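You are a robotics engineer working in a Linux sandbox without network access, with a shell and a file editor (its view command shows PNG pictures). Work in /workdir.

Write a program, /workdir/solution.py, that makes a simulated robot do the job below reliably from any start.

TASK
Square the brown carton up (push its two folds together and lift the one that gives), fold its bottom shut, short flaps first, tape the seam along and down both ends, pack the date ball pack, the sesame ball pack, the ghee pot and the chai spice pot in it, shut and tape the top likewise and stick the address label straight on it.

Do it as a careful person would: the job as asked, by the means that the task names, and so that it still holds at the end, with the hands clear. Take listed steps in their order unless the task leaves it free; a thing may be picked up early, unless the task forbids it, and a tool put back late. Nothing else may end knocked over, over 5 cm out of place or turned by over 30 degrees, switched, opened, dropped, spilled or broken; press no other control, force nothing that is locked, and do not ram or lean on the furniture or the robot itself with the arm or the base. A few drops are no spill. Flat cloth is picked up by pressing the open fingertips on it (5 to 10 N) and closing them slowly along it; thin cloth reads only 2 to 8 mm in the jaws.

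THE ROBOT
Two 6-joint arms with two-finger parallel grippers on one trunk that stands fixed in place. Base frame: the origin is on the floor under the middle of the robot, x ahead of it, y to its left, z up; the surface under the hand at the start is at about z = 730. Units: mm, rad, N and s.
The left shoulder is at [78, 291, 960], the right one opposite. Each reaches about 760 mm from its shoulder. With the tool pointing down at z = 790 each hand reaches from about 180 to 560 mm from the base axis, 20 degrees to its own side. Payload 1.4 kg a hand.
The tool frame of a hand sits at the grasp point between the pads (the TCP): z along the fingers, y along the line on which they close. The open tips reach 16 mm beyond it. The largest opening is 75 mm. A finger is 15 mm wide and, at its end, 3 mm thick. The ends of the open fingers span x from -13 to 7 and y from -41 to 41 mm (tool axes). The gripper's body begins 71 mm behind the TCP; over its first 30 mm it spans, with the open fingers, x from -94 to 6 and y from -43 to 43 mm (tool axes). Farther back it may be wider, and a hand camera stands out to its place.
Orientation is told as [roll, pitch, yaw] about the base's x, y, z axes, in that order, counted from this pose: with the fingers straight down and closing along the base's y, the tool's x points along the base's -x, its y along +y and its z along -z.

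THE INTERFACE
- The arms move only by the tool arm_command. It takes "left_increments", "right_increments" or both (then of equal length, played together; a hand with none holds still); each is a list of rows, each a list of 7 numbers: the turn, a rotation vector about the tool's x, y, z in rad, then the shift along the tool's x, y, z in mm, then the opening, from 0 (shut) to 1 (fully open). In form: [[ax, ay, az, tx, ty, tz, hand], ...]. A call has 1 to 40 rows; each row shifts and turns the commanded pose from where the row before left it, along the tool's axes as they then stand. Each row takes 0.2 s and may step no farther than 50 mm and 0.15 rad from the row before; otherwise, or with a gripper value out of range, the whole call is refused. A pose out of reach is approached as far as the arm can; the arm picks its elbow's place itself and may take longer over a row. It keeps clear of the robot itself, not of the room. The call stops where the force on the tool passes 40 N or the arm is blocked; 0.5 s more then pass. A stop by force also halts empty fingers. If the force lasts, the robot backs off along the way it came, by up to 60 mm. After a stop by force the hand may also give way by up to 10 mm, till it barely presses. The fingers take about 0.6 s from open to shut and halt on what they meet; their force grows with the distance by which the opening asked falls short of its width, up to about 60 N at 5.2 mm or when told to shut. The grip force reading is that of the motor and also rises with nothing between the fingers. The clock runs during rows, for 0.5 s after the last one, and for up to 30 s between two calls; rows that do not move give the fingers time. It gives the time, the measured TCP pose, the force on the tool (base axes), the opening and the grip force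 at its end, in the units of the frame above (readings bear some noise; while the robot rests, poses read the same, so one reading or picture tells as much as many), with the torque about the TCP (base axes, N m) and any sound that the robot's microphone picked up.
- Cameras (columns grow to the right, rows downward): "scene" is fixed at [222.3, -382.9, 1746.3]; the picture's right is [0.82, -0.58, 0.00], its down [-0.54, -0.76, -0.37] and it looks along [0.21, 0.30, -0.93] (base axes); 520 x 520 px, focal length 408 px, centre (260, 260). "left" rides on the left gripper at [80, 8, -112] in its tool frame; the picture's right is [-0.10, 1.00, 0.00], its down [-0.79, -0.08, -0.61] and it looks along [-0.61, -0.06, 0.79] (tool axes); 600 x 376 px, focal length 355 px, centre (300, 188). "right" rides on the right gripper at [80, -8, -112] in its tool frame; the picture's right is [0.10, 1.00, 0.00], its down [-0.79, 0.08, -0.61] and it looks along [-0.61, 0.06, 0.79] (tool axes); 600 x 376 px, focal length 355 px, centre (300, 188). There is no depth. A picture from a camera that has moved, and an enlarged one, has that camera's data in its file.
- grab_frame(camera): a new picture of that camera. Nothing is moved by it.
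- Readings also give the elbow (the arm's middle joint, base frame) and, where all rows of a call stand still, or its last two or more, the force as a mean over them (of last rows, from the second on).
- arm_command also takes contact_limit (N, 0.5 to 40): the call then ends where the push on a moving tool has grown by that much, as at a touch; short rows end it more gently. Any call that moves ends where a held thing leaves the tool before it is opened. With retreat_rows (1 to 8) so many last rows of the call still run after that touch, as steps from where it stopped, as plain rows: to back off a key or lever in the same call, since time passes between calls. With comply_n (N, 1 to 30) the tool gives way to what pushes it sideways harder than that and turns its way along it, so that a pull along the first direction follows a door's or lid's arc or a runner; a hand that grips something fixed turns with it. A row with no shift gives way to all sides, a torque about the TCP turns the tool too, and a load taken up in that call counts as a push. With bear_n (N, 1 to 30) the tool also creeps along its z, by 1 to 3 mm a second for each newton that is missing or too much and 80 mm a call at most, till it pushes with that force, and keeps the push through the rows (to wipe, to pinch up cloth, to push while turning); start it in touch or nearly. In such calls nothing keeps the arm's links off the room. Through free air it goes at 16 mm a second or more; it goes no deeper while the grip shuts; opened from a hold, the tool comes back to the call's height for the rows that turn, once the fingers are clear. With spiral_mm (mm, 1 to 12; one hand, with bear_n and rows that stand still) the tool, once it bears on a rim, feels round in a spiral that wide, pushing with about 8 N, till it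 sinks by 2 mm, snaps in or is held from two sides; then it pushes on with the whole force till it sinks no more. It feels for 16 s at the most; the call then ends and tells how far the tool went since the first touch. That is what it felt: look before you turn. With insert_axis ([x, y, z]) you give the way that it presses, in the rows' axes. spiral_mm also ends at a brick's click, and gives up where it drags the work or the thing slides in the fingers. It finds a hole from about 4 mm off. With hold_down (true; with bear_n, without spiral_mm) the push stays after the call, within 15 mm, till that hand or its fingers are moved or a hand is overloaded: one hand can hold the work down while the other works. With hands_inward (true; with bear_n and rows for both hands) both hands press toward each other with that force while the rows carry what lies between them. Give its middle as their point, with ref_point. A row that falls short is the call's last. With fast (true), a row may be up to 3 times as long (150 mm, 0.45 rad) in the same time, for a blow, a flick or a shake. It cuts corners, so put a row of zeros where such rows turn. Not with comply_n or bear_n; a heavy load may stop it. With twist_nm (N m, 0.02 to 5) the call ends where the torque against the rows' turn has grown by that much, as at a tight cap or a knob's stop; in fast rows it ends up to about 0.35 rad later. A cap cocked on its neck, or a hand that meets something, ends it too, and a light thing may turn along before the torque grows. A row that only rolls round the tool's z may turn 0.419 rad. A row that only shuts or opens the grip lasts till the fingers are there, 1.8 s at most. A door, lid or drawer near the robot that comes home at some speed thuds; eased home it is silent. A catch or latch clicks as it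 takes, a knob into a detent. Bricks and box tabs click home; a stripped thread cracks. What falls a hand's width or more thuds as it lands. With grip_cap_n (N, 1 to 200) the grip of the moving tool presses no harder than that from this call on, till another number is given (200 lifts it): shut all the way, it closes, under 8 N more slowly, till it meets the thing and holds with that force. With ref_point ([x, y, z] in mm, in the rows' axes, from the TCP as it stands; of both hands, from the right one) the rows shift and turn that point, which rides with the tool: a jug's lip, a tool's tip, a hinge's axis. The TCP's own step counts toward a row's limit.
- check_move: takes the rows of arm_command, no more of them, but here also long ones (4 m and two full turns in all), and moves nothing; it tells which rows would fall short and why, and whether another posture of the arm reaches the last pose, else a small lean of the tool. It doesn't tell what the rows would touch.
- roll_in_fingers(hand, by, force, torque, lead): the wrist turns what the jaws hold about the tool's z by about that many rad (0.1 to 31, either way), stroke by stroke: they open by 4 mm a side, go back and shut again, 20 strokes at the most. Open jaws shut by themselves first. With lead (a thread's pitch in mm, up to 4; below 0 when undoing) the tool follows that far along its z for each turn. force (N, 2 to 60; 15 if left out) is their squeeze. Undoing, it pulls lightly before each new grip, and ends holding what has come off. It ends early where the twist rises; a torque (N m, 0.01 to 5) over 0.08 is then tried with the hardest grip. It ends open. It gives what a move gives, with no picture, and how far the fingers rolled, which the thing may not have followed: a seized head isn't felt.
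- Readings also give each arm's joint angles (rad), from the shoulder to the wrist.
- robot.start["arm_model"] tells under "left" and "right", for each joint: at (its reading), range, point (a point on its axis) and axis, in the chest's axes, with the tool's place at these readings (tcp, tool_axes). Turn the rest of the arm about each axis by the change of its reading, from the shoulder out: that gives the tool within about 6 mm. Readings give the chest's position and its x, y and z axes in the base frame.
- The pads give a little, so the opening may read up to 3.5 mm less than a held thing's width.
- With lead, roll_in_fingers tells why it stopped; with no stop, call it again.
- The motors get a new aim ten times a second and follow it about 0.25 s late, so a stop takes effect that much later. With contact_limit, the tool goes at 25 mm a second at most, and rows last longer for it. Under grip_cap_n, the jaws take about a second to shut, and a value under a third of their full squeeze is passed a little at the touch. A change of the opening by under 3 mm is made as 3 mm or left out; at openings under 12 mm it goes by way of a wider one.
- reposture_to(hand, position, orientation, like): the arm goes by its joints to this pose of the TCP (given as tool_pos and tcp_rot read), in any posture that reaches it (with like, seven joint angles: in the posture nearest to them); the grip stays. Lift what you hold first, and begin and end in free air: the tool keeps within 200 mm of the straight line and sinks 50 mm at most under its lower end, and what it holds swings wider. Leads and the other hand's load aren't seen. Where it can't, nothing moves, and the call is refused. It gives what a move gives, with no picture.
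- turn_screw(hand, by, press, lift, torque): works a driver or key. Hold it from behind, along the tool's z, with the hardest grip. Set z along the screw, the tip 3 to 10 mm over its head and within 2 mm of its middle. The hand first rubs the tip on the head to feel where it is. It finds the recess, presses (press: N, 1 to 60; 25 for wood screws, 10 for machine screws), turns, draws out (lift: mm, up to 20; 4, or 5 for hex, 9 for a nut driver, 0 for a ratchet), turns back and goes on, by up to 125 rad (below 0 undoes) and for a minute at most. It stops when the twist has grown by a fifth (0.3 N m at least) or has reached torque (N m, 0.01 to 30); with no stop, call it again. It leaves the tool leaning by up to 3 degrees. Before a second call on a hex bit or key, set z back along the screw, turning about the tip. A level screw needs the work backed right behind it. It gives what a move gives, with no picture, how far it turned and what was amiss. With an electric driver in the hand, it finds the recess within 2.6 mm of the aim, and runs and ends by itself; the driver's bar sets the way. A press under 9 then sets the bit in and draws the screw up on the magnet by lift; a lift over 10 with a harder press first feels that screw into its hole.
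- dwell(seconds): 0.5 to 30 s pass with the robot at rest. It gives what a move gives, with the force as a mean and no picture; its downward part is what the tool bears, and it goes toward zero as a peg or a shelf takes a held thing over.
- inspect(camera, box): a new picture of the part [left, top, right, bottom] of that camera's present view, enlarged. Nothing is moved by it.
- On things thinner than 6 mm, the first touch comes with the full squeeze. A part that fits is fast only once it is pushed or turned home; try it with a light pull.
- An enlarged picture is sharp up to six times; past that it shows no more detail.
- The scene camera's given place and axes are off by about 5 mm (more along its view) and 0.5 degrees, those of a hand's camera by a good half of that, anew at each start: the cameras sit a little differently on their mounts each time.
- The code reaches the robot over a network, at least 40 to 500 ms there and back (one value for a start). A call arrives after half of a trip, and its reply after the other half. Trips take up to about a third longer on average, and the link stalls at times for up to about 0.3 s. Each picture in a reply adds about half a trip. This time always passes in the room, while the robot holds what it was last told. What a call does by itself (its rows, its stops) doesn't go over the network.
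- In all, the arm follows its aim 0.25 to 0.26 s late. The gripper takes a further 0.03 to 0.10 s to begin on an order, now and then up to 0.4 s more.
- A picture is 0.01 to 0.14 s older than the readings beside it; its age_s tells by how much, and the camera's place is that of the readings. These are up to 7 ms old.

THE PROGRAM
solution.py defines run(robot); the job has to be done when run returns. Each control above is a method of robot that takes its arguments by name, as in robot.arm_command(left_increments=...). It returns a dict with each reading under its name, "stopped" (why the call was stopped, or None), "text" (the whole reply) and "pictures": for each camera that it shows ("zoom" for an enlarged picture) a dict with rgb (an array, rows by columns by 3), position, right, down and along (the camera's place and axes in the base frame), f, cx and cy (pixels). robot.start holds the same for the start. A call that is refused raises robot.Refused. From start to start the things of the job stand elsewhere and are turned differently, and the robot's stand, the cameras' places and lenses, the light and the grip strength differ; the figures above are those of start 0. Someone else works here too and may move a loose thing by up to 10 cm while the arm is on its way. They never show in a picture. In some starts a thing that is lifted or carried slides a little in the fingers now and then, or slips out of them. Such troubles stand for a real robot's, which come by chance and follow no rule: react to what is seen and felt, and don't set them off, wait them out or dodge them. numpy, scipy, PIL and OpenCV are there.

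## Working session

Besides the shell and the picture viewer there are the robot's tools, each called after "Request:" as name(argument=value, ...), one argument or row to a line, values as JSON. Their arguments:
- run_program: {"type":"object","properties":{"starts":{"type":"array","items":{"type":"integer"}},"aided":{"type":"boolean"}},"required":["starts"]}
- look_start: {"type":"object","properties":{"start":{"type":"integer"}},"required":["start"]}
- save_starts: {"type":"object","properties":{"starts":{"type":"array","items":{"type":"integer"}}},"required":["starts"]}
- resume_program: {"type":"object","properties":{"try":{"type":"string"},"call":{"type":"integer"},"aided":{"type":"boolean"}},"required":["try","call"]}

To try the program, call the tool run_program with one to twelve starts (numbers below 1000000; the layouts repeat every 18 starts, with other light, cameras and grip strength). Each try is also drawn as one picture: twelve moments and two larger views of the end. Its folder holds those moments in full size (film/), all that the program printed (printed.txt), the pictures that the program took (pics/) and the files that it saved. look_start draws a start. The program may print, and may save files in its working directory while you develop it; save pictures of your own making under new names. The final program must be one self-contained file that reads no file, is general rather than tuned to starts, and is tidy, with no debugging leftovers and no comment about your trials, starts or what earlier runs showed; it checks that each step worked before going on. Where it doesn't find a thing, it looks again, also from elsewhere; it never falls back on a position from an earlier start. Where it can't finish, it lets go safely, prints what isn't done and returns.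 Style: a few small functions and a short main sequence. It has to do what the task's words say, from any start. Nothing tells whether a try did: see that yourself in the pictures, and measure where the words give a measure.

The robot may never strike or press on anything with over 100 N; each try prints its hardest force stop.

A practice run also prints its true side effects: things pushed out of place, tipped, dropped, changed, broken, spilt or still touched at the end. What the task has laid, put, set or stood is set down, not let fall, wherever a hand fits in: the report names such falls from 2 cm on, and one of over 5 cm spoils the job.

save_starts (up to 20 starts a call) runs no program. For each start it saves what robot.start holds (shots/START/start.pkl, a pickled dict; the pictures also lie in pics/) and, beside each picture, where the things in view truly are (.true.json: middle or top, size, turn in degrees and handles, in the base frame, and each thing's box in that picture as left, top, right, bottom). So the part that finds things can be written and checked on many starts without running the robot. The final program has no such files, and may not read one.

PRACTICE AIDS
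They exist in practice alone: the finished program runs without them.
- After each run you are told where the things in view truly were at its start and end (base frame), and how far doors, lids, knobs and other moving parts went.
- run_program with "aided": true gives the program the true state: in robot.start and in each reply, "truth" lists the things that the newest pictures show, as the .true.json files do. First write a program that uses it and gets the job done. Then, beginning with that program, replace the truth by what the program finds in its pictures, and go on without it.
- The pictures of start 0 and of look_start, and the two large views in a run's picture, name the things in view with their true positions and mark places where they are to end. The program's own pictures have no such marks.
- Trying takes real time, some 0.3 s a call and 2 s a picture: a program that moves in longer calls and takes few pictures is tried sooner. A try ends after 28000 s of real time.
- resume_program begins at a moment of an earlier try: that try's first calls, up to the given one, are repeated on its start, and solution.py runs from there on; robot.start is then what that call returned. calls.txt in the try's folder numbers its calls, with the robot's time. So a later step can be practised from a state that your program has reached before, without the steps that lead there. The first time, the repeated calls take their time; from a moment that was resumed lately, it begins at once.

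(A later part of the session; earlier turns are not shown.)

```bash
cd /workdir; ls; wc -l src/*.py; cat mk.sh
```

```text
D.npy
cal1.py
cal2.py
cal3.py
cal4.py
cal5.py
data.py
dry.py
exp.py
kin.py
lay.py
lib0.py
lib1.py
m.sh
mk.sh
mont.py
obs8.pkl
old
pics
rect.py
runs
shots
solution.py
src
start0
t.py
t2.py
t3.py
t4.py
t5.py
t6.py
tools1.py
v
  348 src/a_core.py
  162 src/b_see.py
  128 src/c_things.py
  139 src/d_bot.py
  214 src/e_look.py
  178 src/f_square.py
  119 src/g_fold.py
  154 src/h_gun.py
   84 src/i_pack.py
   67 src/j_label.py
   16 src/k_main.py
  169 src/z_dev.py
 1778 total
#!/bin/bash
cd /workdir; cat src/[a-z]_*.py exp.py > solution.py
```

```bash
cd /workdir; cat src/a_core.py src/b_see.py
```

```text
"""Square up, tape, pack, seal and label a carton with two arms. Units: mm, N, degrees unless noted."""
import functools
import itertools
import re

import cv2
import numpy as np
from scipy.optimize import least_squares
from scipy.sparse.csgraph import dijkstra
from scipy.spatial.distance import cdist
from scipy.spatial.transform import Rotation


class Failed(Exception):
    """A step did not work out."""


# ---------------------------------------------------------------- geometry

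EX, EY, EZ = np.eye(3)
DOWN = np.diag([-1., 1., -1.])
norm = np.linalg.norm


def dot(a, b):
    return (a * b).sum(-1)


def unit(v):
    return v / norm(v, axis=-1, keepdims=True)


def rot(vector):
    return Rotation.from_rotvec(vector).as_matrix()


def rotvec(R):
    return Rotation.from_matrix(R).as_rotvec()


def Rx(angle):
    return rot(np.multiply.outer(np.radians(angle), EX))


def Ry(angle):
    return rot(np.multiply.outer(np.radians(angle), EY))


def Rz(angle):
    return rot(np.multiply.outer(np.radians(angle), EZ))


def arc(angle, a, b):
    """The direction that lies `angle` from a toward b."""
    return np.cos(np.radians(angle)) * a + np.sin(np.radians(angle)) * b


def heading(v):
    return np.degrees(np.arctan2(v[1], v[0]))


def frame(x, z):
    return np.column_stack([x, np.cross(z, x), z])


def grid(*values):
    """Every combination, as one array for each list of values."""
    return np.array(list(itertools.product(*values)), float).T


def box(centre, size, R=np.eye(3)):
    return np.array(centre, float), np.array(size, float) / 2, R


def camera_axes(picture):
    return np.column_stack([picture['right'], picture['down'], picture['along']])


def gaps(balls, boxes, others=()):
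    """Distance of each ball (x, y, z, radius) from the nearest box or other ball."""
    points = balls[..., :3].reshape(-1, 3).T.astype(np.float32)
    best = np.full(points.shape[1], 500, np.float32)
    for centre, half, R in boxes:
        out = abs(np.float32(R.T) @ points - np.float32(centre @ R)[:, None]) - np.float32(half)[:, None]
        best = np.minimum(best, np.sqrt((np.maximum(out, 0) ** 2).sum(0)) + np.minimum(out.max(0), 0))
    for some in np.array_split(np.float32(others).reshape(-1, 4), 8) if len(others) else ():
        squares = (points ** 2).sum(0) + (some[:, :3] ** 2).sum(1)[:, None] - 2 * some[:, :3] @ points
        best = np.minimum(best, (np.sqrt(abs(squares)) - some[:, 3:]).min(0, initial=500))
    return best.reshape(balls.shape[:-1]) - balls[..., 3]


# ---------------------------------------------------------------- arm model (joint angles in rad)

Q_LOW = np.array([-2.583, -1.535, .42, -1.535, .2, -2.059])
Q_HIGH = np.array([3.019, 2.059, 2.85, 1.535, 2.94, 2.059])
STIFFNESS = np.array([80, 80, 80, 10, 10, 10.])          # N m / rad of the joint servos
FRICTION = np.array([.4, .6, .6, .08, .05, .04])         # N m
FLEX = np.radians([.04, .04, .02, .4, .7, .7])           # per N m, unseen by the encoders
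BACKLASH = np.radians([0, 0, 0, .15, .15, 0])
TIP = np.array([-3, 0, 16.])


def shoulder(side):
    return np.array([60, 300 * side, 960.])


def chain(side, q):
    """Tool position and axes, and each joint's point and axis."""
    q0, q1, q2, q3, q4, q5 = np.degrees(np.moveaxis(q, -1, 0))[..., None]
    out = arc(-side * q0, EX, EY)
    across, up = np.cross(EZ, out), EZ + 0 * out
    fore, hand, swing = q1 + q2 - 90, q1 + q2 + q3 - 90, side * (q4 - 90)
    base = shoulder(side) + 0 * out
    elbow = base + 20 * out + 264 * arc(q1, up, out)
    wrist = elbow + 245 * arc(fore, out, -up) + 60 * arc(fore, up, out)
    ahead, above = arc(hand, out, -up), arc(hand, up, out)
    knuckle = wrist + 74 * ahead
    z = arc(swing, ahead, across)
    y = arc(-side * q5, arc(swing, across, -ahead), above)
    x = np.cross(y, z)
    return (knuckle + 166.3 * z + 44 * x, np.stack([x, y, z], -1),
            np.stack([base, base + 20 * out, elbow, wrist, knuckle, knuckle], -2),
            np.stack([-side * up, across, across, across, side * above, -side * z], -2))


def solve(side, p, R):
    """Joint angles for tool poses."""
    x, z = R[..., 0], R[..., 2]
    knuckle = p - 166.3 * z - 44 * x - shoulder(side)
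    out = unit(knuckle * [1, 1, 0])
    pitch = np.arctan2(-z[..., 2], dot(z, out))
    r, h = dot(knuckle, out) - 20 - 74 * np.cos(pitch), knuckle[..., 2] + 74 * np.sin(pitch)
    span = np.hypot(r, h)
    q1 = np.arctan2(r, h) - np.arccos(np.clip((264 ** 2 + span ** 2 - 245 ** 2 - 60 ** 2) / (528 * span), -1, 1))
    fore = np.arctan2(264 * np.cos(q1) - h, r - 264 * np.sin(q1)) + np.arctan2(60, 245)
    level = -arc(np.degrees(pitch)[..., None], EZ, out)
    return np.stack([-side * np.arctan2(out[..., 1], out[..., 0]), q1, fore - q1 + np.pi / 2, pitch - fore,
                     np.pi / 2 + side * np.arcsin(np.clip(dot(z, np.cross(EZ, out)), -1, 1)),
                     -side * np.arctan2(dot(np.cross(level, x), z), dot(level, x))], -1)


def torques(links, force, at):
    """Joint torques of a force that acts at a point of the tool."""
    p, R, points, axes = links
    return dot(np.cross((p + R @ at)[..., None, :] - points, np.asarray(force)[..., None, :]), axes) / 1000


def own_weight(links):
    _, R, points, axes = links
    middles = [*np.moveaxis(points[..., 1:, :] + points[..., [2, 3, 4, 5, 5], :], -2, 0) / 2]
    middles[4] = middles[4] + 80 * R[..., 2]
    return sum(dot(np.cross(c[..., None, :] - points, -9.81e-3 * mass * EZ), axes) * (np.arange(6) <= k + 1)
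               for k, (mass, c) in enumerate(zip((1.2, 1., .45, .4, .7), middles)))


def hand_balls(opening):
    """The gripper and its camera as balls in the tool frame."""
    finger = ((14, 2, -11), (6, 3, -19), (-4, 4, -28), (-16, 5, -39), (-30, 7, -52), (-46, 9, -72), (-60, 11, -94))
    return np.array([(x, s * (opening / 2 + r), z, r) for z, r, back in finger for s in (1, -1)
                     for x in np.linspace(5 - r, back + r, 2 - back // 36)]
                    + [(x, y, -85, 17) for x in (-80, -56, -32, -8) for y in (-29, 0, 29)]
                    + [(-44, 0, -120, 36), (-44, 0, -150, 36), (88, 0, -120, 22)]
                    + [(x, 0, -125, 9) for x in (5, 25, 45, 62)], float)


def link_balls(points):
    shares = ((1, .6), (2, 0), (2, .25), (2, .5), (2, .75), (3, 0), (3, .5), (4, 0))
    centres = np.stack([(1 - k) * points[..., i, :] + k * points[..., i + 1, :] for i, k in shares], -2)
    return np.concatenate([centres, np.full(centres.shape[:-1] + (1,), 44.)], -1)


class Arm:
    """One arm. `goal` is the true pose wanted of its working `point`, which is to push with `force`."""

    def __init__(self, hand, reply):
        self.hand, self.side = hand, 1 if hand == 'left' else -1
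        self.errors = np.zeros(17)                       # joint offsets, base shift and tilt, camera shift and turn
        self.point, self.grip = TIP, 1.
        self.mass, self.centre, self.held = 0, np.zeros(3), np.zeros((0, 4))
        self.read(reply)
        self.restart()
        (p, R), picture = self.reading, reply['pictures'][hand]
        self.mount = (picture['position'] - p) @ R, R.T @ camera_axes(picture)

    def read(self, reply):
        self.q = np.delete(reply[self.hand + '_joint angles'], 2)
        self.reading = (np.array(reply[self.hand + '_tool_pos'], float),
                        Rotation.from_euler('xyz', reply[self.hand + '_tcp_rot']).as_matrix() @ DOWN)
        self.opening = reply[self.hand + '_opening']

    def restart(self):
        """Go on from where the arm stands, as the robot does after a stop."""
        self.command, self.force, self.trim = self.reading, np.zeros(3), np.zeros(6)
        self.goal = self.pose()

    def strain(self, links, force):
        return torques(links, -9.81 * self.mass * EZ, self.centre) - torques(links, force, self.point)

    def bend(self, q, force):
        links = chain(self.side, q)
        load = own_weight(links) + self.strain(links, force)
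        return self.errors[:6] + FLEX * load + BACKLASH * np.tanh(load / .1)

    def tool(self, q=None):
        """The true tool pose at these joint readings."""
        q = self.q if q is None else q
        p, R = chain(self.side, q + self.bend(q, self.force))[:2]
        tilt, base = rot([*self.errors[9:11], 0]), shoulder(self.side)
        return (p - base) @ tilt.T + base + self.errors[6:9], tilt @ R

    def camera(self, tcp, R):
        return tcp + R @ (self.mount[0] + self.errors[11:14]), R @ rot(self.errors[14:]) @ self.mount[1]

    def pose(self):
        p, R = self.tool()
        return p + R @ self.point, R

    def correct(self, bear=np.zeros(3)):
        """Trim the command by what the point misses of its goal, except the way it bears on something."""
        miss = self.goal[0] - self.pose()[0]
        rest = (miss @ bear) * bear
        self.trim = self.trim + .7 * (self.motors(self.goal[0] - rest, self.goal[1], self.force)[0] - self.q)
        return norm(miss - rest)

    def use(self, point):
        """Work with another point of the tool."""
        p, R = self.goal
        self.goal, self.point = (p + R @ (np.array(point) - self.point), R), np.array(point, float)

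    def motors(self, p, R, force):
        """Joint readings at a true pose of the working point, and the command that holds it there."""
        tilt, base = rot([*self.errors[9:11], 0]), shoulder(self.side)
        q = solve(self.side, (p - R @ self.point - base - self.errors[6:9]) @ tilt + base, tilt.T @ R)
        seen = q - self.bend(q, force)
        return seen, seen - self.strain(chain(self.side, q), force) / STIFFNESS

    def aim(self, p, R, force):
        command = self.motors(p, R, force)[1] + self.trim
        return chain(self.side, np.clip(command, Q_LOW + .004, Q_HIGH - .004))[:2]

    def felt(self):
        """The force that the working point exerts, from the servos' deflection."""
        links = chain(self.side, self.q)
        torque = STIFFNESS * (solve(self.side, *self.command) - self.q) + self.strain(links, np.zeros(3))
        levers = np.array([torques(links, e, self.point) for e in np.eye(3)]).T
        return np.linalg.lstsq(levers / FRICTION[:, None], torque / FRICTION, rcond=None)[0]

    def margin(self, p, R, force=np.zeros(3)):
        """How far (rad) poses are from the arm's limits."""
        both = np.stack(self.motors(p, R, force))
        knuckle = p - R @ (self.point + [44, 0, 166.3]) - shoulder(self.side)
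        return np.minimum(np.minimum(both - Q_LOW, Q_HIGH - both).min((0, -1)), norm(knuckle[..., :2], axis=-1) / 200 - .6)

    def shape(self, grip=None):
        return np.vstack([hand_balls(75 * (self.grip if grip is None else grip)), self.held])

    def balls(self, p, R, grip=None):
        """The arm with its load, at poses of the working point."""
        shape, tcp = self.shape(grip), p - R @ self.point
        hand = tcp[..., None, :] + shape[:, :3] @ np.swapaxes(R, -1, -2)
        hand = np.concatenate([hand, np.broadcast_to(shape[:, 3:], hand.shape[:-1] + (1,))], -1)
        return np.concatenate([hand, link_balls(chain(self.side, solve(self.side, tcp, R))[2])], -2)

    def room(self, p, R, force, grip=None):
        """The arm where it is, and where its command lies as it pushes; the robot guards the latter."""
        tcp, turn = chain(self.side, solve(self.side, p - R @ self.point, R) - np.subtract(*self.motors(p, R, force)))[:2]
        return np.concatenate([self.balls(p, R, grip), self.balls(tcp + turn @ self.point, turn, grip)], -2)

    def slack(self, R, p, boxes, force=np.zeros(3), others=(), grip=None, **_):
        """Clearance beyond a safety distance that shrinks to a touch at the working point."""
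        reach = norm(self.shape(grip)[:, :3] - self.point, axis=1)
        wanted = np.append(np.clip(.2 * reach - 9, -9, 10), [15] * 8)
        slack = (gaps(self.balls(p, R, grip), boxes) - wanted).min(-1)
        return np.minimum(slack, gaps(self.room(p, R, force, grip), (), others).min(-1) - 22) if len(others) else slack


# ---------------------------------------------------------------- planning

TURNS = np.array([Rz(way) @ Ry(-tilt) @ Rz(yaw - way) @ DOWN for tilt in range(0, 78, 7) for yaw in range(-180, 180, 15)
                  for way in np.linspace(0, 360, int(tilt * .55) + 1, endpoint=False)])


def risk(margin, slack):
    return 10 * np.maximum(.12 - margin, 0) / .12 + np.maximum(.3 - margin, 0) * 3 \
        + np.maximum(-slack, 0) + np.maximum(10 - slack, 0) / 10


def apart(A, B):
    """Angles (rad) between all rotations of two sets."""
    return np.arccos(np.clip((np.float32(A.reshape(-1, 9) @ B.reshape(-1, 9).T) - 1) / 2, -1, 1))


def orient(arm, ways, turns=TURNS, steady=3.):
    """Give each waypoint (p, force, grip, boxes, others) the tool axes that keep clear and within reach.

    A waypoint may bring its own `turns`, with a `p` and a `cost` for each. Returns the cost of the choice."""
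    total, layers = None, []
    for way in ways:
        Rs, force = way.get('turns', turns), way.get('force', np.zeros(3))
        ps = np.broadcast_to(way['p'], (len(Rs), 3))
        margin, cost = arm.margin(ps, Rs, force), np.broadcast_to(way.get('cost', 0), len(Rs))
        fit = np.argsort(-margin)[:max(20, (margin > .03).sum())]
        ps, Rs = ps[fit], Rs[fit]
        cost = cost[fit] + risk(margin[fit], arm.slack(**dict(way, p=ps, R=Rs)))
        cost = cost + norm(np.subtract(*arm.motors(ps, Rs, force)), axis=-1) * 3
        best = np.argsort(cost)[:900]
        ps, Rs, cost, links = ps[best], Rs[best], cost[best], None
        if layers:
            turn = apart(Rs, layers[-1][1])
            swerve = cdist(ps - way['p'].reshape(-1, 3).mean(0), layers[-1][0] - middle) / 100
            steps = total + steady * (turn + 4 * turn ** 2 + swerve + 4 * swerve ** 2)
            links, cost = steps.argmin(1), cost + steps.min(1)
        total, middle = cost, way['p'].reshape(-1, 3).mean(0)
        layers.append((ps, Rs, links))
    i = total.argmin()
    for way, (ps, Rs, links) in zip(ways[::-1], layers[::-1]):
        way['p'], way['R'], i = ps[i], Rs[i], None if links is None else links[i]
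    return total.min()


def route(arm, p, R, boxes, others):
    """Waypoints to a pose, straight in joint space between detours that keep clear of everything."""
    poses = [arm.goal, (p, R)]
    for at, turn in poses[:2]:
        back, home = -turn[:, 2], unit((shoulder(arm.side) - at) * [1, 1, 0])
        poses += [(at + d * v, turn) for d in (40, 90, 160) for v in (EZ, back, EZ + home, back + EZ)]
    poses += [(shoulder(arm.side) + Rz(way) @ [r, 0, z], Rz(way) @ Ry(-tilt) @ Rz(roll) @ DOWN)
              for way in range(-60, 61, 20) for r, z, tilt in ((330, 0, 20), (420, 130, 55)) for roll in (-70, 0, 70)]
    at, turn = map(np.array, zip(*poses))
    nodes = solve(arm.side, at - turn @ arm.point, turn)[(arm.margin(at, turn) > .03) | (np.arange(len(at)) < 2)]
    length = norm((nodes[:, None] - nodes) * [500, 400, 300, 250, 200, 130], axis=-1)
    cost, legs = length + 40, {}
    for _ in range(250):
        before, path = dijkstra(cost, indices=0, return_predecessors=True)[1], [1]
        while path[0]:
            path.insert(0, before[path[0]])
        unknown = [leg for leg in zip(path, path[1:]) if leg not in legs]
        for i, j in unknown:
            tcp, turn = chain(arm.side, np.linspace(nodes[i], nodes[j], int(length[i, j] / 14) + 2)[1:])[:2]
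            at = tcp + turn @ arm.point
            balls = arm.balls(at, turn)
            gap = np.minimum(gaps(balls, boxes).min(-1), gaps(balls, (), others).min(-1))
            cost[i, j] += (np.maximum(28 - gap, 0) ** 2 / 6 + 300 * np.maximum(5 - gap, 0)
                           + 3000 * np.maximum(-arm.margin(at, turn), 0)).sum()
            legs[i, j] = [dict(p=a, R=b) for a, b in zip(at[::-3], turn[::-3])][::-1]
        if not unknown:
            break
    return [way for leg in zip(path, path[1:]) for way in legs[leg]]


# ---------------------------------------------------------------- fitting shapes to pictures

TINTS = dict(wood=(114, 83, 57), white=(107, 101, 98), cream=(108, 100, 82), purple=(91, 50, 59), orange=(122, 62, 17),
             green=(53, 96, 51), red=(128, 40, 32), slate=(62, 66, 72))


def shares(rgb):
    rgb = np.float32(rgb) + 1
    return rgb / rgb.sum(-1, keepdims=True)


def blur(image, sigma):
    return cv2.GaussianBlur(image, (0, 0), sigma)


def white_balance(picture):
    """The gains that give the table top its own colour."""
    view = View(picture, picture['position'], camera_axes(picture))
    colours = shares(view.sample(picture['rgb'], grid(range(300, 700, 8), range(-500, 500, 8), [TABLE]).T[None])[0])
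    colours = colours[colours[:, 0] - colours[:, 2] > .13]
    return shares(TINTS['wood']) / np.median(colours, 0) if len(colours) > 50 else 1


class View:
    """A picture with its camera's true place. What the arms' balls and these boxes cover is left out."""

    def __init__(self, picture, position, axes, gain=1, balls=np.zeros((0, 4)), boxes=()):
        self.picture, self.position, self.axes, self.f, self.gain = picture, position, axes, picture['f'], gain
        self.middle = np.array([picture['cx'], picture['cy']]) - .5
        self.free, self.blurred = np.ones(picture['rgb'].shape[:2], np.uint8), {}
        for corners, _ in solid_faces(boxes):
            cv2.fillConvexPoly(self.free, np.int32(self.project(corners)), 0)
        for (u, v), depth, r in zip(self.project(balls[:, :3]), (balls[:, :3] - position) @ axes[:, 2], balls[:, 3]):
            if depth > 1.4 * r:
                cv2.circle(self.free, (int(u), int(v)), int(self.f * (r + 2) / depth), 0, -1)

    def project(self, points):
        local = (points - self.position) @ self.axes
        return self.middle + self.f * local[..., :2] / np.maximum(local[..., 2:], 1)

    def scale(self, point):
        """Pixels to the mm."""
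        return self.f / max((point - self.position) @ self.axes[:, 2], 80)

    def sample(self, image, points):
        pixels = np.float32(self.project(points))
        return cv2.remap(image, pixels[..., 0], pixels[..., 1], cv2.INTER_CUBIC)

    def evidence(self):
        """Maps of edges in eight directions, then of each tint."""
        rgb = np.float32(self.picture['rgb'])
        y, x = np.mgrid[-7:8, -7:8]
        slopes = []
        for angle in np.arange(8) * 22.5:
            along, across = arc(angle, x, y), arc(angle, y, -x)
            kernel = across * np.exp(-across ** 2 / 2 - along ** 2 / 14)
            slopes.append(norm(cv2.filter2D(np.log(rgb + 8), -1, kernel / (kernel * across).sum()), axis=-1))
        busy = .012 + 2 * blur(np.max(slopes, 0), 3)
        edges = [np.clip((slopes[k] - slopes[k - 4]) / busy, 0, .7) - .08 for k in range(8)]
        colour = shares(blur(rgb, .8) * self.gain)
        tints = [np.exp(-((colour - shares(tint)) ** 2).sum(-1) / .004) - .1 for tint in TINTS.values()]
        return [layer * self.free for layer in edges + tints]

    def evidence_at(self, points, ways, layers, sigma):
        """The evidence for edges that run these ways through the points, or for a tint (layers from 8 on)."""
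        if sigma not in self.blurred:
            self.blurred[sigma] = np.pad([blur(layer, sigma) for layer in self.evidence], ((0, 0), (1, 1), (1, 1)))
        maps, pixels = self.blurred[sigma], self.project(points)
        du, dv = np.moveaxis(self.project(points + ways) - pixels, -1, 0)
        layers = np.where(layers < 8, np.rint(np.arctan2(dv, du) * 8 / np.pi).astype(int) % 8, layers)
        u, v = np.moveaxis(np.clip(np.rint(pixels) + 1, 0, np.array(maps.shape[:0:-1]) - 1).astype(int), -1, 0)
        return maps[layers, v, u]


def rectangle(centre, a, b):
    return np.array([centre + i * np.array(a) + j * np.array(b) for i, j in ((1, 1), (1, -1), (-1, -1), (-1, 1))], float)


def disc(centre, radius):
    return centre + radius * Rz(np.arange(0, 360, 20.))[:, :, 0]


def solid_faces(boxes, tint=None):
    sides = [(centre, (R * half).T) for centre, half, R in boxes]
    return [(rectangle(centre + s * side[k], side[k - 1], side[k - 2]), tint) for centre, side in sides for k in range(3) for s in (1, -1)]


def samples(faces, spacing):
    """Points on the faces' edges with their directions, and points on tinted faces; with the map to look each up in."""
    found = []
    for corners, tint in faces:
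        middle = corners.mean(0)
        for a, b in zip(corners, np.roll(corners, 1, 0)):
            count = int(norm(b - a) / spacing) + 1
            for i in range(count):
                p = a + (i + .5) / count * (b - a)
                found.append([*p, *unit(b - a), 0])
                if tint:
                    found.append([*(middle + (.85, .6, .75, .35)[len(found) // 2 % 4] * (p - middle)), *EX, 8 + list(TINTS).index(tint)])
    found = np.array(found)
    return found[:, :3], found[:, 3:6], found[:, 6].astype(int)


def visible(points, eye, boxes):
    free = np.ones(len(points), bool)
    for centre, half, R in boxes:
        start, ray = (points - centre) @ R, unit(eye - points) @ R + 1e-9
        ends = (np.array([[-1], [1]])[..., None] * np.maximum(half - 1.5, .2) - start) / ray
        free &= np.maximum(ends.min(0).max(1), 4) > ends.max(0).min(1)
    return free


def placed(boxes, pose):
    turn = Rz(pose[3])
    return [(pose[:3] + turn @ centre, half, turn @ R) for centre, half, R in boxes]


class Judge:
    """Scores poses (x, y, z, yaw) of a shape, by those of its samples that the views show at a pose nearby."""

    def __init__(self, views, faces, solids, pose, step):
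        size = np.ptp(np.vstack([corners for corners, _ in faces]), axis=0).max()
        points, ways, layers = samples(faces, min(size / 5, 3 + 2.5 * step))
        at, self.parts = points @ Rz(pose[3]).T + pose[:3], []
        for view in views:
            seen = visible(at, view.position, placed(solids, pose))
            sigma = 2 ** np.rint(np.log2(max(.45 * step * view.scale(pose[:3]), .5)))
            self.parts.append((view, points[seen], ways[seen], layers[seen], sigma))

    def evidence(self, poses):
        turns = Rz(poses[:, 3]).transpose(0, 2, 1)
        return np.hstack([view.evidence_at(points @ turns + poses[:, None, :3], ways @ turns, layers, sigma)
                          for view, points, ways, layers, sigma in self.parts])

    def scores(self, poses):
        return np.concatenate([self.evidence(some).sum(1) for some in np.array_split(poses, len(poses) // 1500 + 1)])

    def sureness(self, pose):
        """Over 1 where both the edges and the tints are found well enough."""
        found, layers = self.evidence(pose[None])[0], np.concatenate([part[3] for part in self.parts])
        shown = np.concatenate([view.sample(view.free, points[None] @ Rz(pose[3]).T + pose[:3])[0] for view, points, *_ in self.parts])
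        return min(found[kind].sum() / max(shown[kind].sum(), .45 * kind.sum() / len(self.parts)) / enough
                   for kind, enough in ((layers < 8, .12), (layers >= 8, .2)) if kind.any())


def fit(views, thing, reach, turn):
    """A thing's best pose within reach (x and y) and turn of where it is thought to be, and how sure that is."""
    radius = max(norm(corners[:, :2], axis=1).max() for corners, _ in thing.faces)
    stride = np.array([1, 1, 0, min(57 / radius, turn)])
    step = first = 4 if np.max(reach) < 30 else 8 if np.max(reach) < 200 else 12
    spans = np.ceil([*np.broadcast_to(reach, 2), 0, turn] / np.maximum(stride * step, 1e-9))
    best, moves = thing.pose[None], grid(*(np.arange(-n, n + 1) for n in spans)).T
    while step > .4:
        judge = Judge(views, thing.faces, thing.solids, best[0], step)
        for _ in range(1 if step == first else 3):
            poses = np.unique((best[:, None] + moves * stride * step).reshape(-1, 4).round(2), axis=0)
            best = poses[np.argsort(-judge.scores(poses))[:int(8 * min(step, 5) ** 2)]]
        moves, step = grid((-1, 0, 1), (-1, 0, 1), (0,), (-1, 0, 1)).T, step / 2
    return best[0], judge.sureness(best[0])
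```

```bash
cd /workdir; cat src/c_things.py src/d_bot.py
```

```text
# ---------------------------------------------------------------- the things

TABLE = 730
WALLS = (112, 76.5)          # from the carton's middle to its end walls and to its long walls
HINGES = (48, 52)            # and to the creases of its short and its long flaps
FLAP = 74
SHORT, LONG = 0, 1
HALF_HEIGHT = 54             # of the shut carton


class Thing:
    """A loose thing: the boxes that it fills and the faces that it is known by, in its own frame."""

    def __init__(self, name, z, solids, faces, turn=30, mass=0, heavy=(0, 0, 0)):
        self.name, self.solids, self.faces, self.turn = name, solids, faces, turn
        self.pose, self.mass, self.heavy = np.array([500, -130, z, 0.]), mass, np.array(heavy, float)

    @property
    def centre(self):
        return self.pose[:3]

    @property
    def axes(self):
        return Rz(self.pose[3])

    @property
    def size(self):
        return 2 * self.solids[0][1]

    def boxes(self):
        return placed(self.solids, self.pose)

    def corners(self):
        return np.vstack([corners for corners, _ in self.faces]) @ Rz(self.pose[3]).T + self.centre

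    def balls(self):
        found = []
        for centre, half, _ in self.solids:
            r = min(*half, 18)
            found += [(*(centre + p), r + 2) for p in grid(*(np.linspace(r - h, h - r, int((h - r) / 15 + 1.9)) for h in half)).T]
        return np.array(found)


class Carton(Thing):
    """The squared carton. Its axes run along it, across it and toward the end that is being shut."""

    def __init__(self, pose, stance):
        self.name, self.turn, self.pose, self.stance = 'carton', 30, np.array(pose, float), stance
        self.angles = {(end, kind, side): 0. for end in (1, -1) for kind in (SHORT, LONG) for side in (1, -1)}

    @property
    def axes(self):
        return Rz(self.pose[3]) @ self.stance

    @property
    def solids(self):
        return self.plates()

    @property
    def faces(self):
        return [plate_face(plate) for plate in self.solids]

    def at(self, *local):
        return self.centre + self.axes @ np.array(local, float)

    def flap(self, kind, side, angle, end=1, axes=None):
        """From the middle to a flap's crease, the way the flap points, and its outward normal."""
        axes = self.axes if axes is None else axes
        out, up = side * axes[:, kind], end * axes[:, 2]
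        return WALLS[kind] * out + HINGES[kind] * up, arc(angle, up, -out), arc(angle, out, up)

    def plate(self, end, kind, side, angle):
        crease, along, normal = self.flap(kind, side, angle, end, self.stance)
        return box(crease + FLAP / 2 * along, (FLAP, (146, 218)[kind], 4), frame(along, normal))

    def plates(self, angles=()):
        walls = [box(side * WALLS[kind] * self.stance[:, kind], (2 * HINGES[kind], 2 * WALLS[1 - kind], 4),
                     frame(self.stance[:, 2], self.stance[:, kind])) for kind in (SHORT, LONG) for side in (1, -1)]
        return walls + [self.plate(*flap, angle) for flap, angle in {**self.angles, **dict(angles)}.items()]

    def boxes(self, angles=()):
        return placed(self.plates(angles), self.pose)


def plate_face(plate):
    centre, half, R = plate
    return rectangle(centre, half[0] * R[:, 0], half[1] * R[:, 1]), None


def flat_carton():
    """Its x runs toward the top flaps, its y toward the fold that stays on the table."""
    faces = [(rectangle(0 * EZ, 125 * EX, 182.5 * EY), None), (rectangle(0 * EZ, 50 * EX, 186 * EY), None)]
    slots = [(rectangle((87.5 * side, 35, 0), 37 * EX, 3 * EY), None) for side in (1, -1)]
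    return Thing('carton', TABLE + 10, [box((0, 0, -5), (249, 372, 10))], faces + 2 * slots, 40)


def ball_pack(name, tint):
    solids = [box((0, 0, 0), (135, 42, 38))]
    return Thing(name, TABLE + 31, solids, solid_faces(solids, tint) + [(rectangle(19 * EZ, 64.5 * EX, 18.5 * EY), None)], 90, .09)


def pot(name, tint, height, mass):
    return Thing(name, TABLE + 12 + height / 2, [box((0, 0, 0), (50, 50, height))], [(disc(height / 2 * EZ, 24), tint)], 0, mass)


def tape_gun():
    """Its x runs from the handle to the roller, its y toward the roll."""
    solids = [box((-90, -16.5, 2), (126, 21, 33)), box((35, 8, 0), (100, 100, 50)), box((112, -32, 0), (60, 40, 50))]
    discs = [(disc((35.5, 8.5, 24), 55), None), (disc((35.5, 8.5, 24), 38), 'red'), (disc((141.5, -51, 25), 12), None)]
    return Thing('tape gun', TABLE + 29, solids, solid_faces(solids[:1], 'red') + discs, 50, .5, (20, 0, 0))


def address_label():
    """It lies on its feeder, and its end toward -x overhangs."""
    feeder, label = box((30.5, 0, -39), (109, 118, 72)), box((0, 0, -1), (114, 76, 2))
    return Thing('label', TABLE + 75, [feeder, label], solid_faces([feeder], 'slate') + [(rectangle(0 * EZ, 57 * EX, 38 * EY), 'white')], 45)


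def leaflet():
    up, back = Ry(30)[:, 2], Ry(30)[:, 0]
    return Thing('leaflet', TABLE, [box(152 * up + 10 * back, (20, 420, 304), Ry(30))], [(rectangle(152 * up, 210 * EY, 152 * up), 'white')], 15)


def order_board():
    solids = [box((0, 0, 0), (170, 270, 12))]
    return Thing('board', TABLE + 6, solids, solid_faces(solids), 90)


# ---------------------------------------------------------------- motion

class Bot:
    """Both arms, the cameras, and what is known of the room."""

    def __init__(self, robot):
        self.robot, self.scene, self.scene_error = robot, robot.start['pictures']['scene'], np.zeros(6)
        self.arms = self.left, self.right = Arm('left', robot.start), Arm('right', robot.start)
        self.room = {'table': box((500, 0, TABLE - 100), (900, 2000, 200)), 'stand': box((0, 0, 790), (320, 920, 200)),
                     'wall': box((500, 640, 1000), (1500, 200, 1000))}
        self.gains = {camera: white_balance(picture) for camera, picture in robot.start['pictures'].items()}
        self.things, self.heard = {}, []

    @property
    def carton(self):
        return self.things['carton']

    def boxes(self, *but):
        return [b for name, b in self.room.items() if name not in but] \
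            + [b for name, thing in self.things.items() if name not in but for b in thing.boxes()]

    def other(self, arm):
        other = self.right if arm is self.left else self.left
        return other.room(*other.goal, other.force)

    def move(self, plans, step=25, **options):
        """Play waypoints (p, R, force, grip; what is left out stays) on one or both arms. False if stopped."""
        rows = {arm: [] for arm in plans}
        for ways in zip(*plans.values()):
            ends = [(way.get('p', arm.goal[0]), way.get('R', arm.goal[1]), way.get('force', arm.force) * np.ones(3))
                    for arm, way in zip(plans, ways)]
            count = max(row_count(arm, end, step) for arm, end in zip(plans, ends))
            for arm, way, end in zip(plans, ways, ends):
                arm.grip = way.get('grip', arm.grip)
                rows[arm] += make_rows(arm, end, count)
        for i in range(0, len(rows[arm]), 40):
            reply = self.robot.arm_command(**{arm.hand + '_increments': rows[arm][i:i + 40] for arm in plans}, **options)
            self.heard += re.findall(r'\b(rip|snap|thud)\b', reply['text'])
            for arm in self.arms:
                arm.read(reply)
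            if reply['stopped'] or 'out of reach' in reply['text']:
                for arm in plans:
                    arm.restart()
                return False
        return True

    def go(self, arm, step=25, **way):
        return self.move({arm: [way]}, step)

    def settle(self, *arms, times=2):
        """Work off what the soft joints lag behind their goal."""
        for _ in range(times):
            for arm in arms:
                arm.correct()
            self.move({arm: [{}] for arm in arms})

    def follow(self, plans, within=3.5, step=8):
        """Go through waypoints one at a time, making up for the load."""
        for ways in zip(*plans.values()):
            for _ in range(4):
                moved = self.move({arm: [way] for arm, way in zip(plans, ways)}, step)
                lag = max([arm.correct(way.get('bear', np.zeros(3))) for arm, way in zip(plans, ways)]) if moved else np.inf
                if lag < within:
                    break
            if lag > 20:
                raise Failed('a hand is held up')

    def relax(self, *arms):
        for arm in arms:
            arm.trim = np.zeros(6)
        self.move({arm: [dict(force=0)] for arm in arms}, 12)

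    def travel(self, arm, p, R, grip=None):
        """Go through free air, around everything known."""
        arm.trim, arm.force = np.zeros(6), np.zeros(3)
        arm.grip = arm.grip if grip is None else grip
        for berth in (25, 60, 100):
            if self.move({arm: route(arm, p, R, self.boxes(), self.other(arm) + [0, 0, 0, berth])}, 40):
                return
        raise Failed(f'the {arm.hand} arm is held up')

    def start(self, plans):
        """Bring each arm to the first of its waypoints."""
        for arm, (way, *_) in plans.items():
            self.travel(arm, way['p'], way['R'], way.get('grip'))
        self.settle(*plans)

    def park(self, *arms):
        """Swing outward, clear of the table and of the scene camera's view."""
        for arm in arms or self.arms:
            arm.use(TIP)
            turn = Rz(25 if arm.side > 0 else -112)
            p = shoulder(arm.side) + turn @ [245, 0, 10]
            if norm(p - arm.goal[0]) > 10:
                self.travel(arm, p, turn @ DOWN)

    def scene_camera(self, picture):
        return picture['position'] + self.scene_error[:3], rot(self.scene_error[3:]) @ camera_axes(picture)

    def balls(self):
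        return np.vstack([arm.balls(*arm.pose(), arm.opening / 75) for arm in self.arms])

    def hand_view(self, arm):
        picture = self.robot.grab_frame(camera=arm.hand)['pictures'][arm.hand]
        return View(picture, *arm.camera(*arm.tool()), self.gains[arm.hand], self.balls())

    def scene_view(self, points, around=0, covered=()):
        """The part of the scene camera's view that holds these points and so many mm around them."""
        whole = View(self.scene, *self.scene_camera(self.scene))
        pixels, size = whole.project(points), len(whole.free)
        side = np.clip(np.ptp(pixels, axis=0).max() + 2 * around * whole.scale(points.mean(0)), size / 6, size)
        corner = np.clip((pixels.min(0) + pixels.max(0) - side) / 2, 0, size - side)
        picture = self.robot.inspect(camera='scene', box=np.int32([*corner, *(corner + side)]).tolist())['pictures']['zoom']
        return View(picture, *self.scene_camera(picture), self.gains['scene'], self.balls(), covered)


def row_count(arm, end, step):
    p, R = arm.aim(*end)
    return int(max(norm(p - arm.command[0]) / step, norm(end[0] - arm.goal[0]) / step,
                   norm(rotvec(arm.command[1].T @ R)) / .12)) + 1


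def make_rows(arm, end, count):
    """Increments that take the arm evenly from its goal and force to new ones."""
    (p0, R0), f0, (p1, R1, f1) = arm.goal, arm.force, end
    aim = arm.aim(p0, R0, f0)
    shift, turn, rows = arm.command[0] - aim[0], rotvec(arm.command[1] @ aim[1].T), []
    for k in np.arange(1, count + 1) / count:
        p, R = arm.aim(p0 + k * (p1 - p0), R0 @ rot(k * rotvec(R0.T @ R1)), f0 + k * (f1 - f0))
        p, R = p + (1 - k) * shift, rot((1 - k) * turn) @ R
        last, axes = arm.command
        parts = int(max(norm(p - last) / 48, norm(rotvec(axes.T @ R)) / .145)) + 1
        part = rotvec(axes.T @ R) / parts
        rows += [[*part, *(axes @ rot(i * part)).T @ (p - last) / parts, arm.grip] for i in range(parts)]
        arm.command = p, R
    arm.goal, arm.force = (p1, R1), f1
    return np.array(rows).tolist()
```

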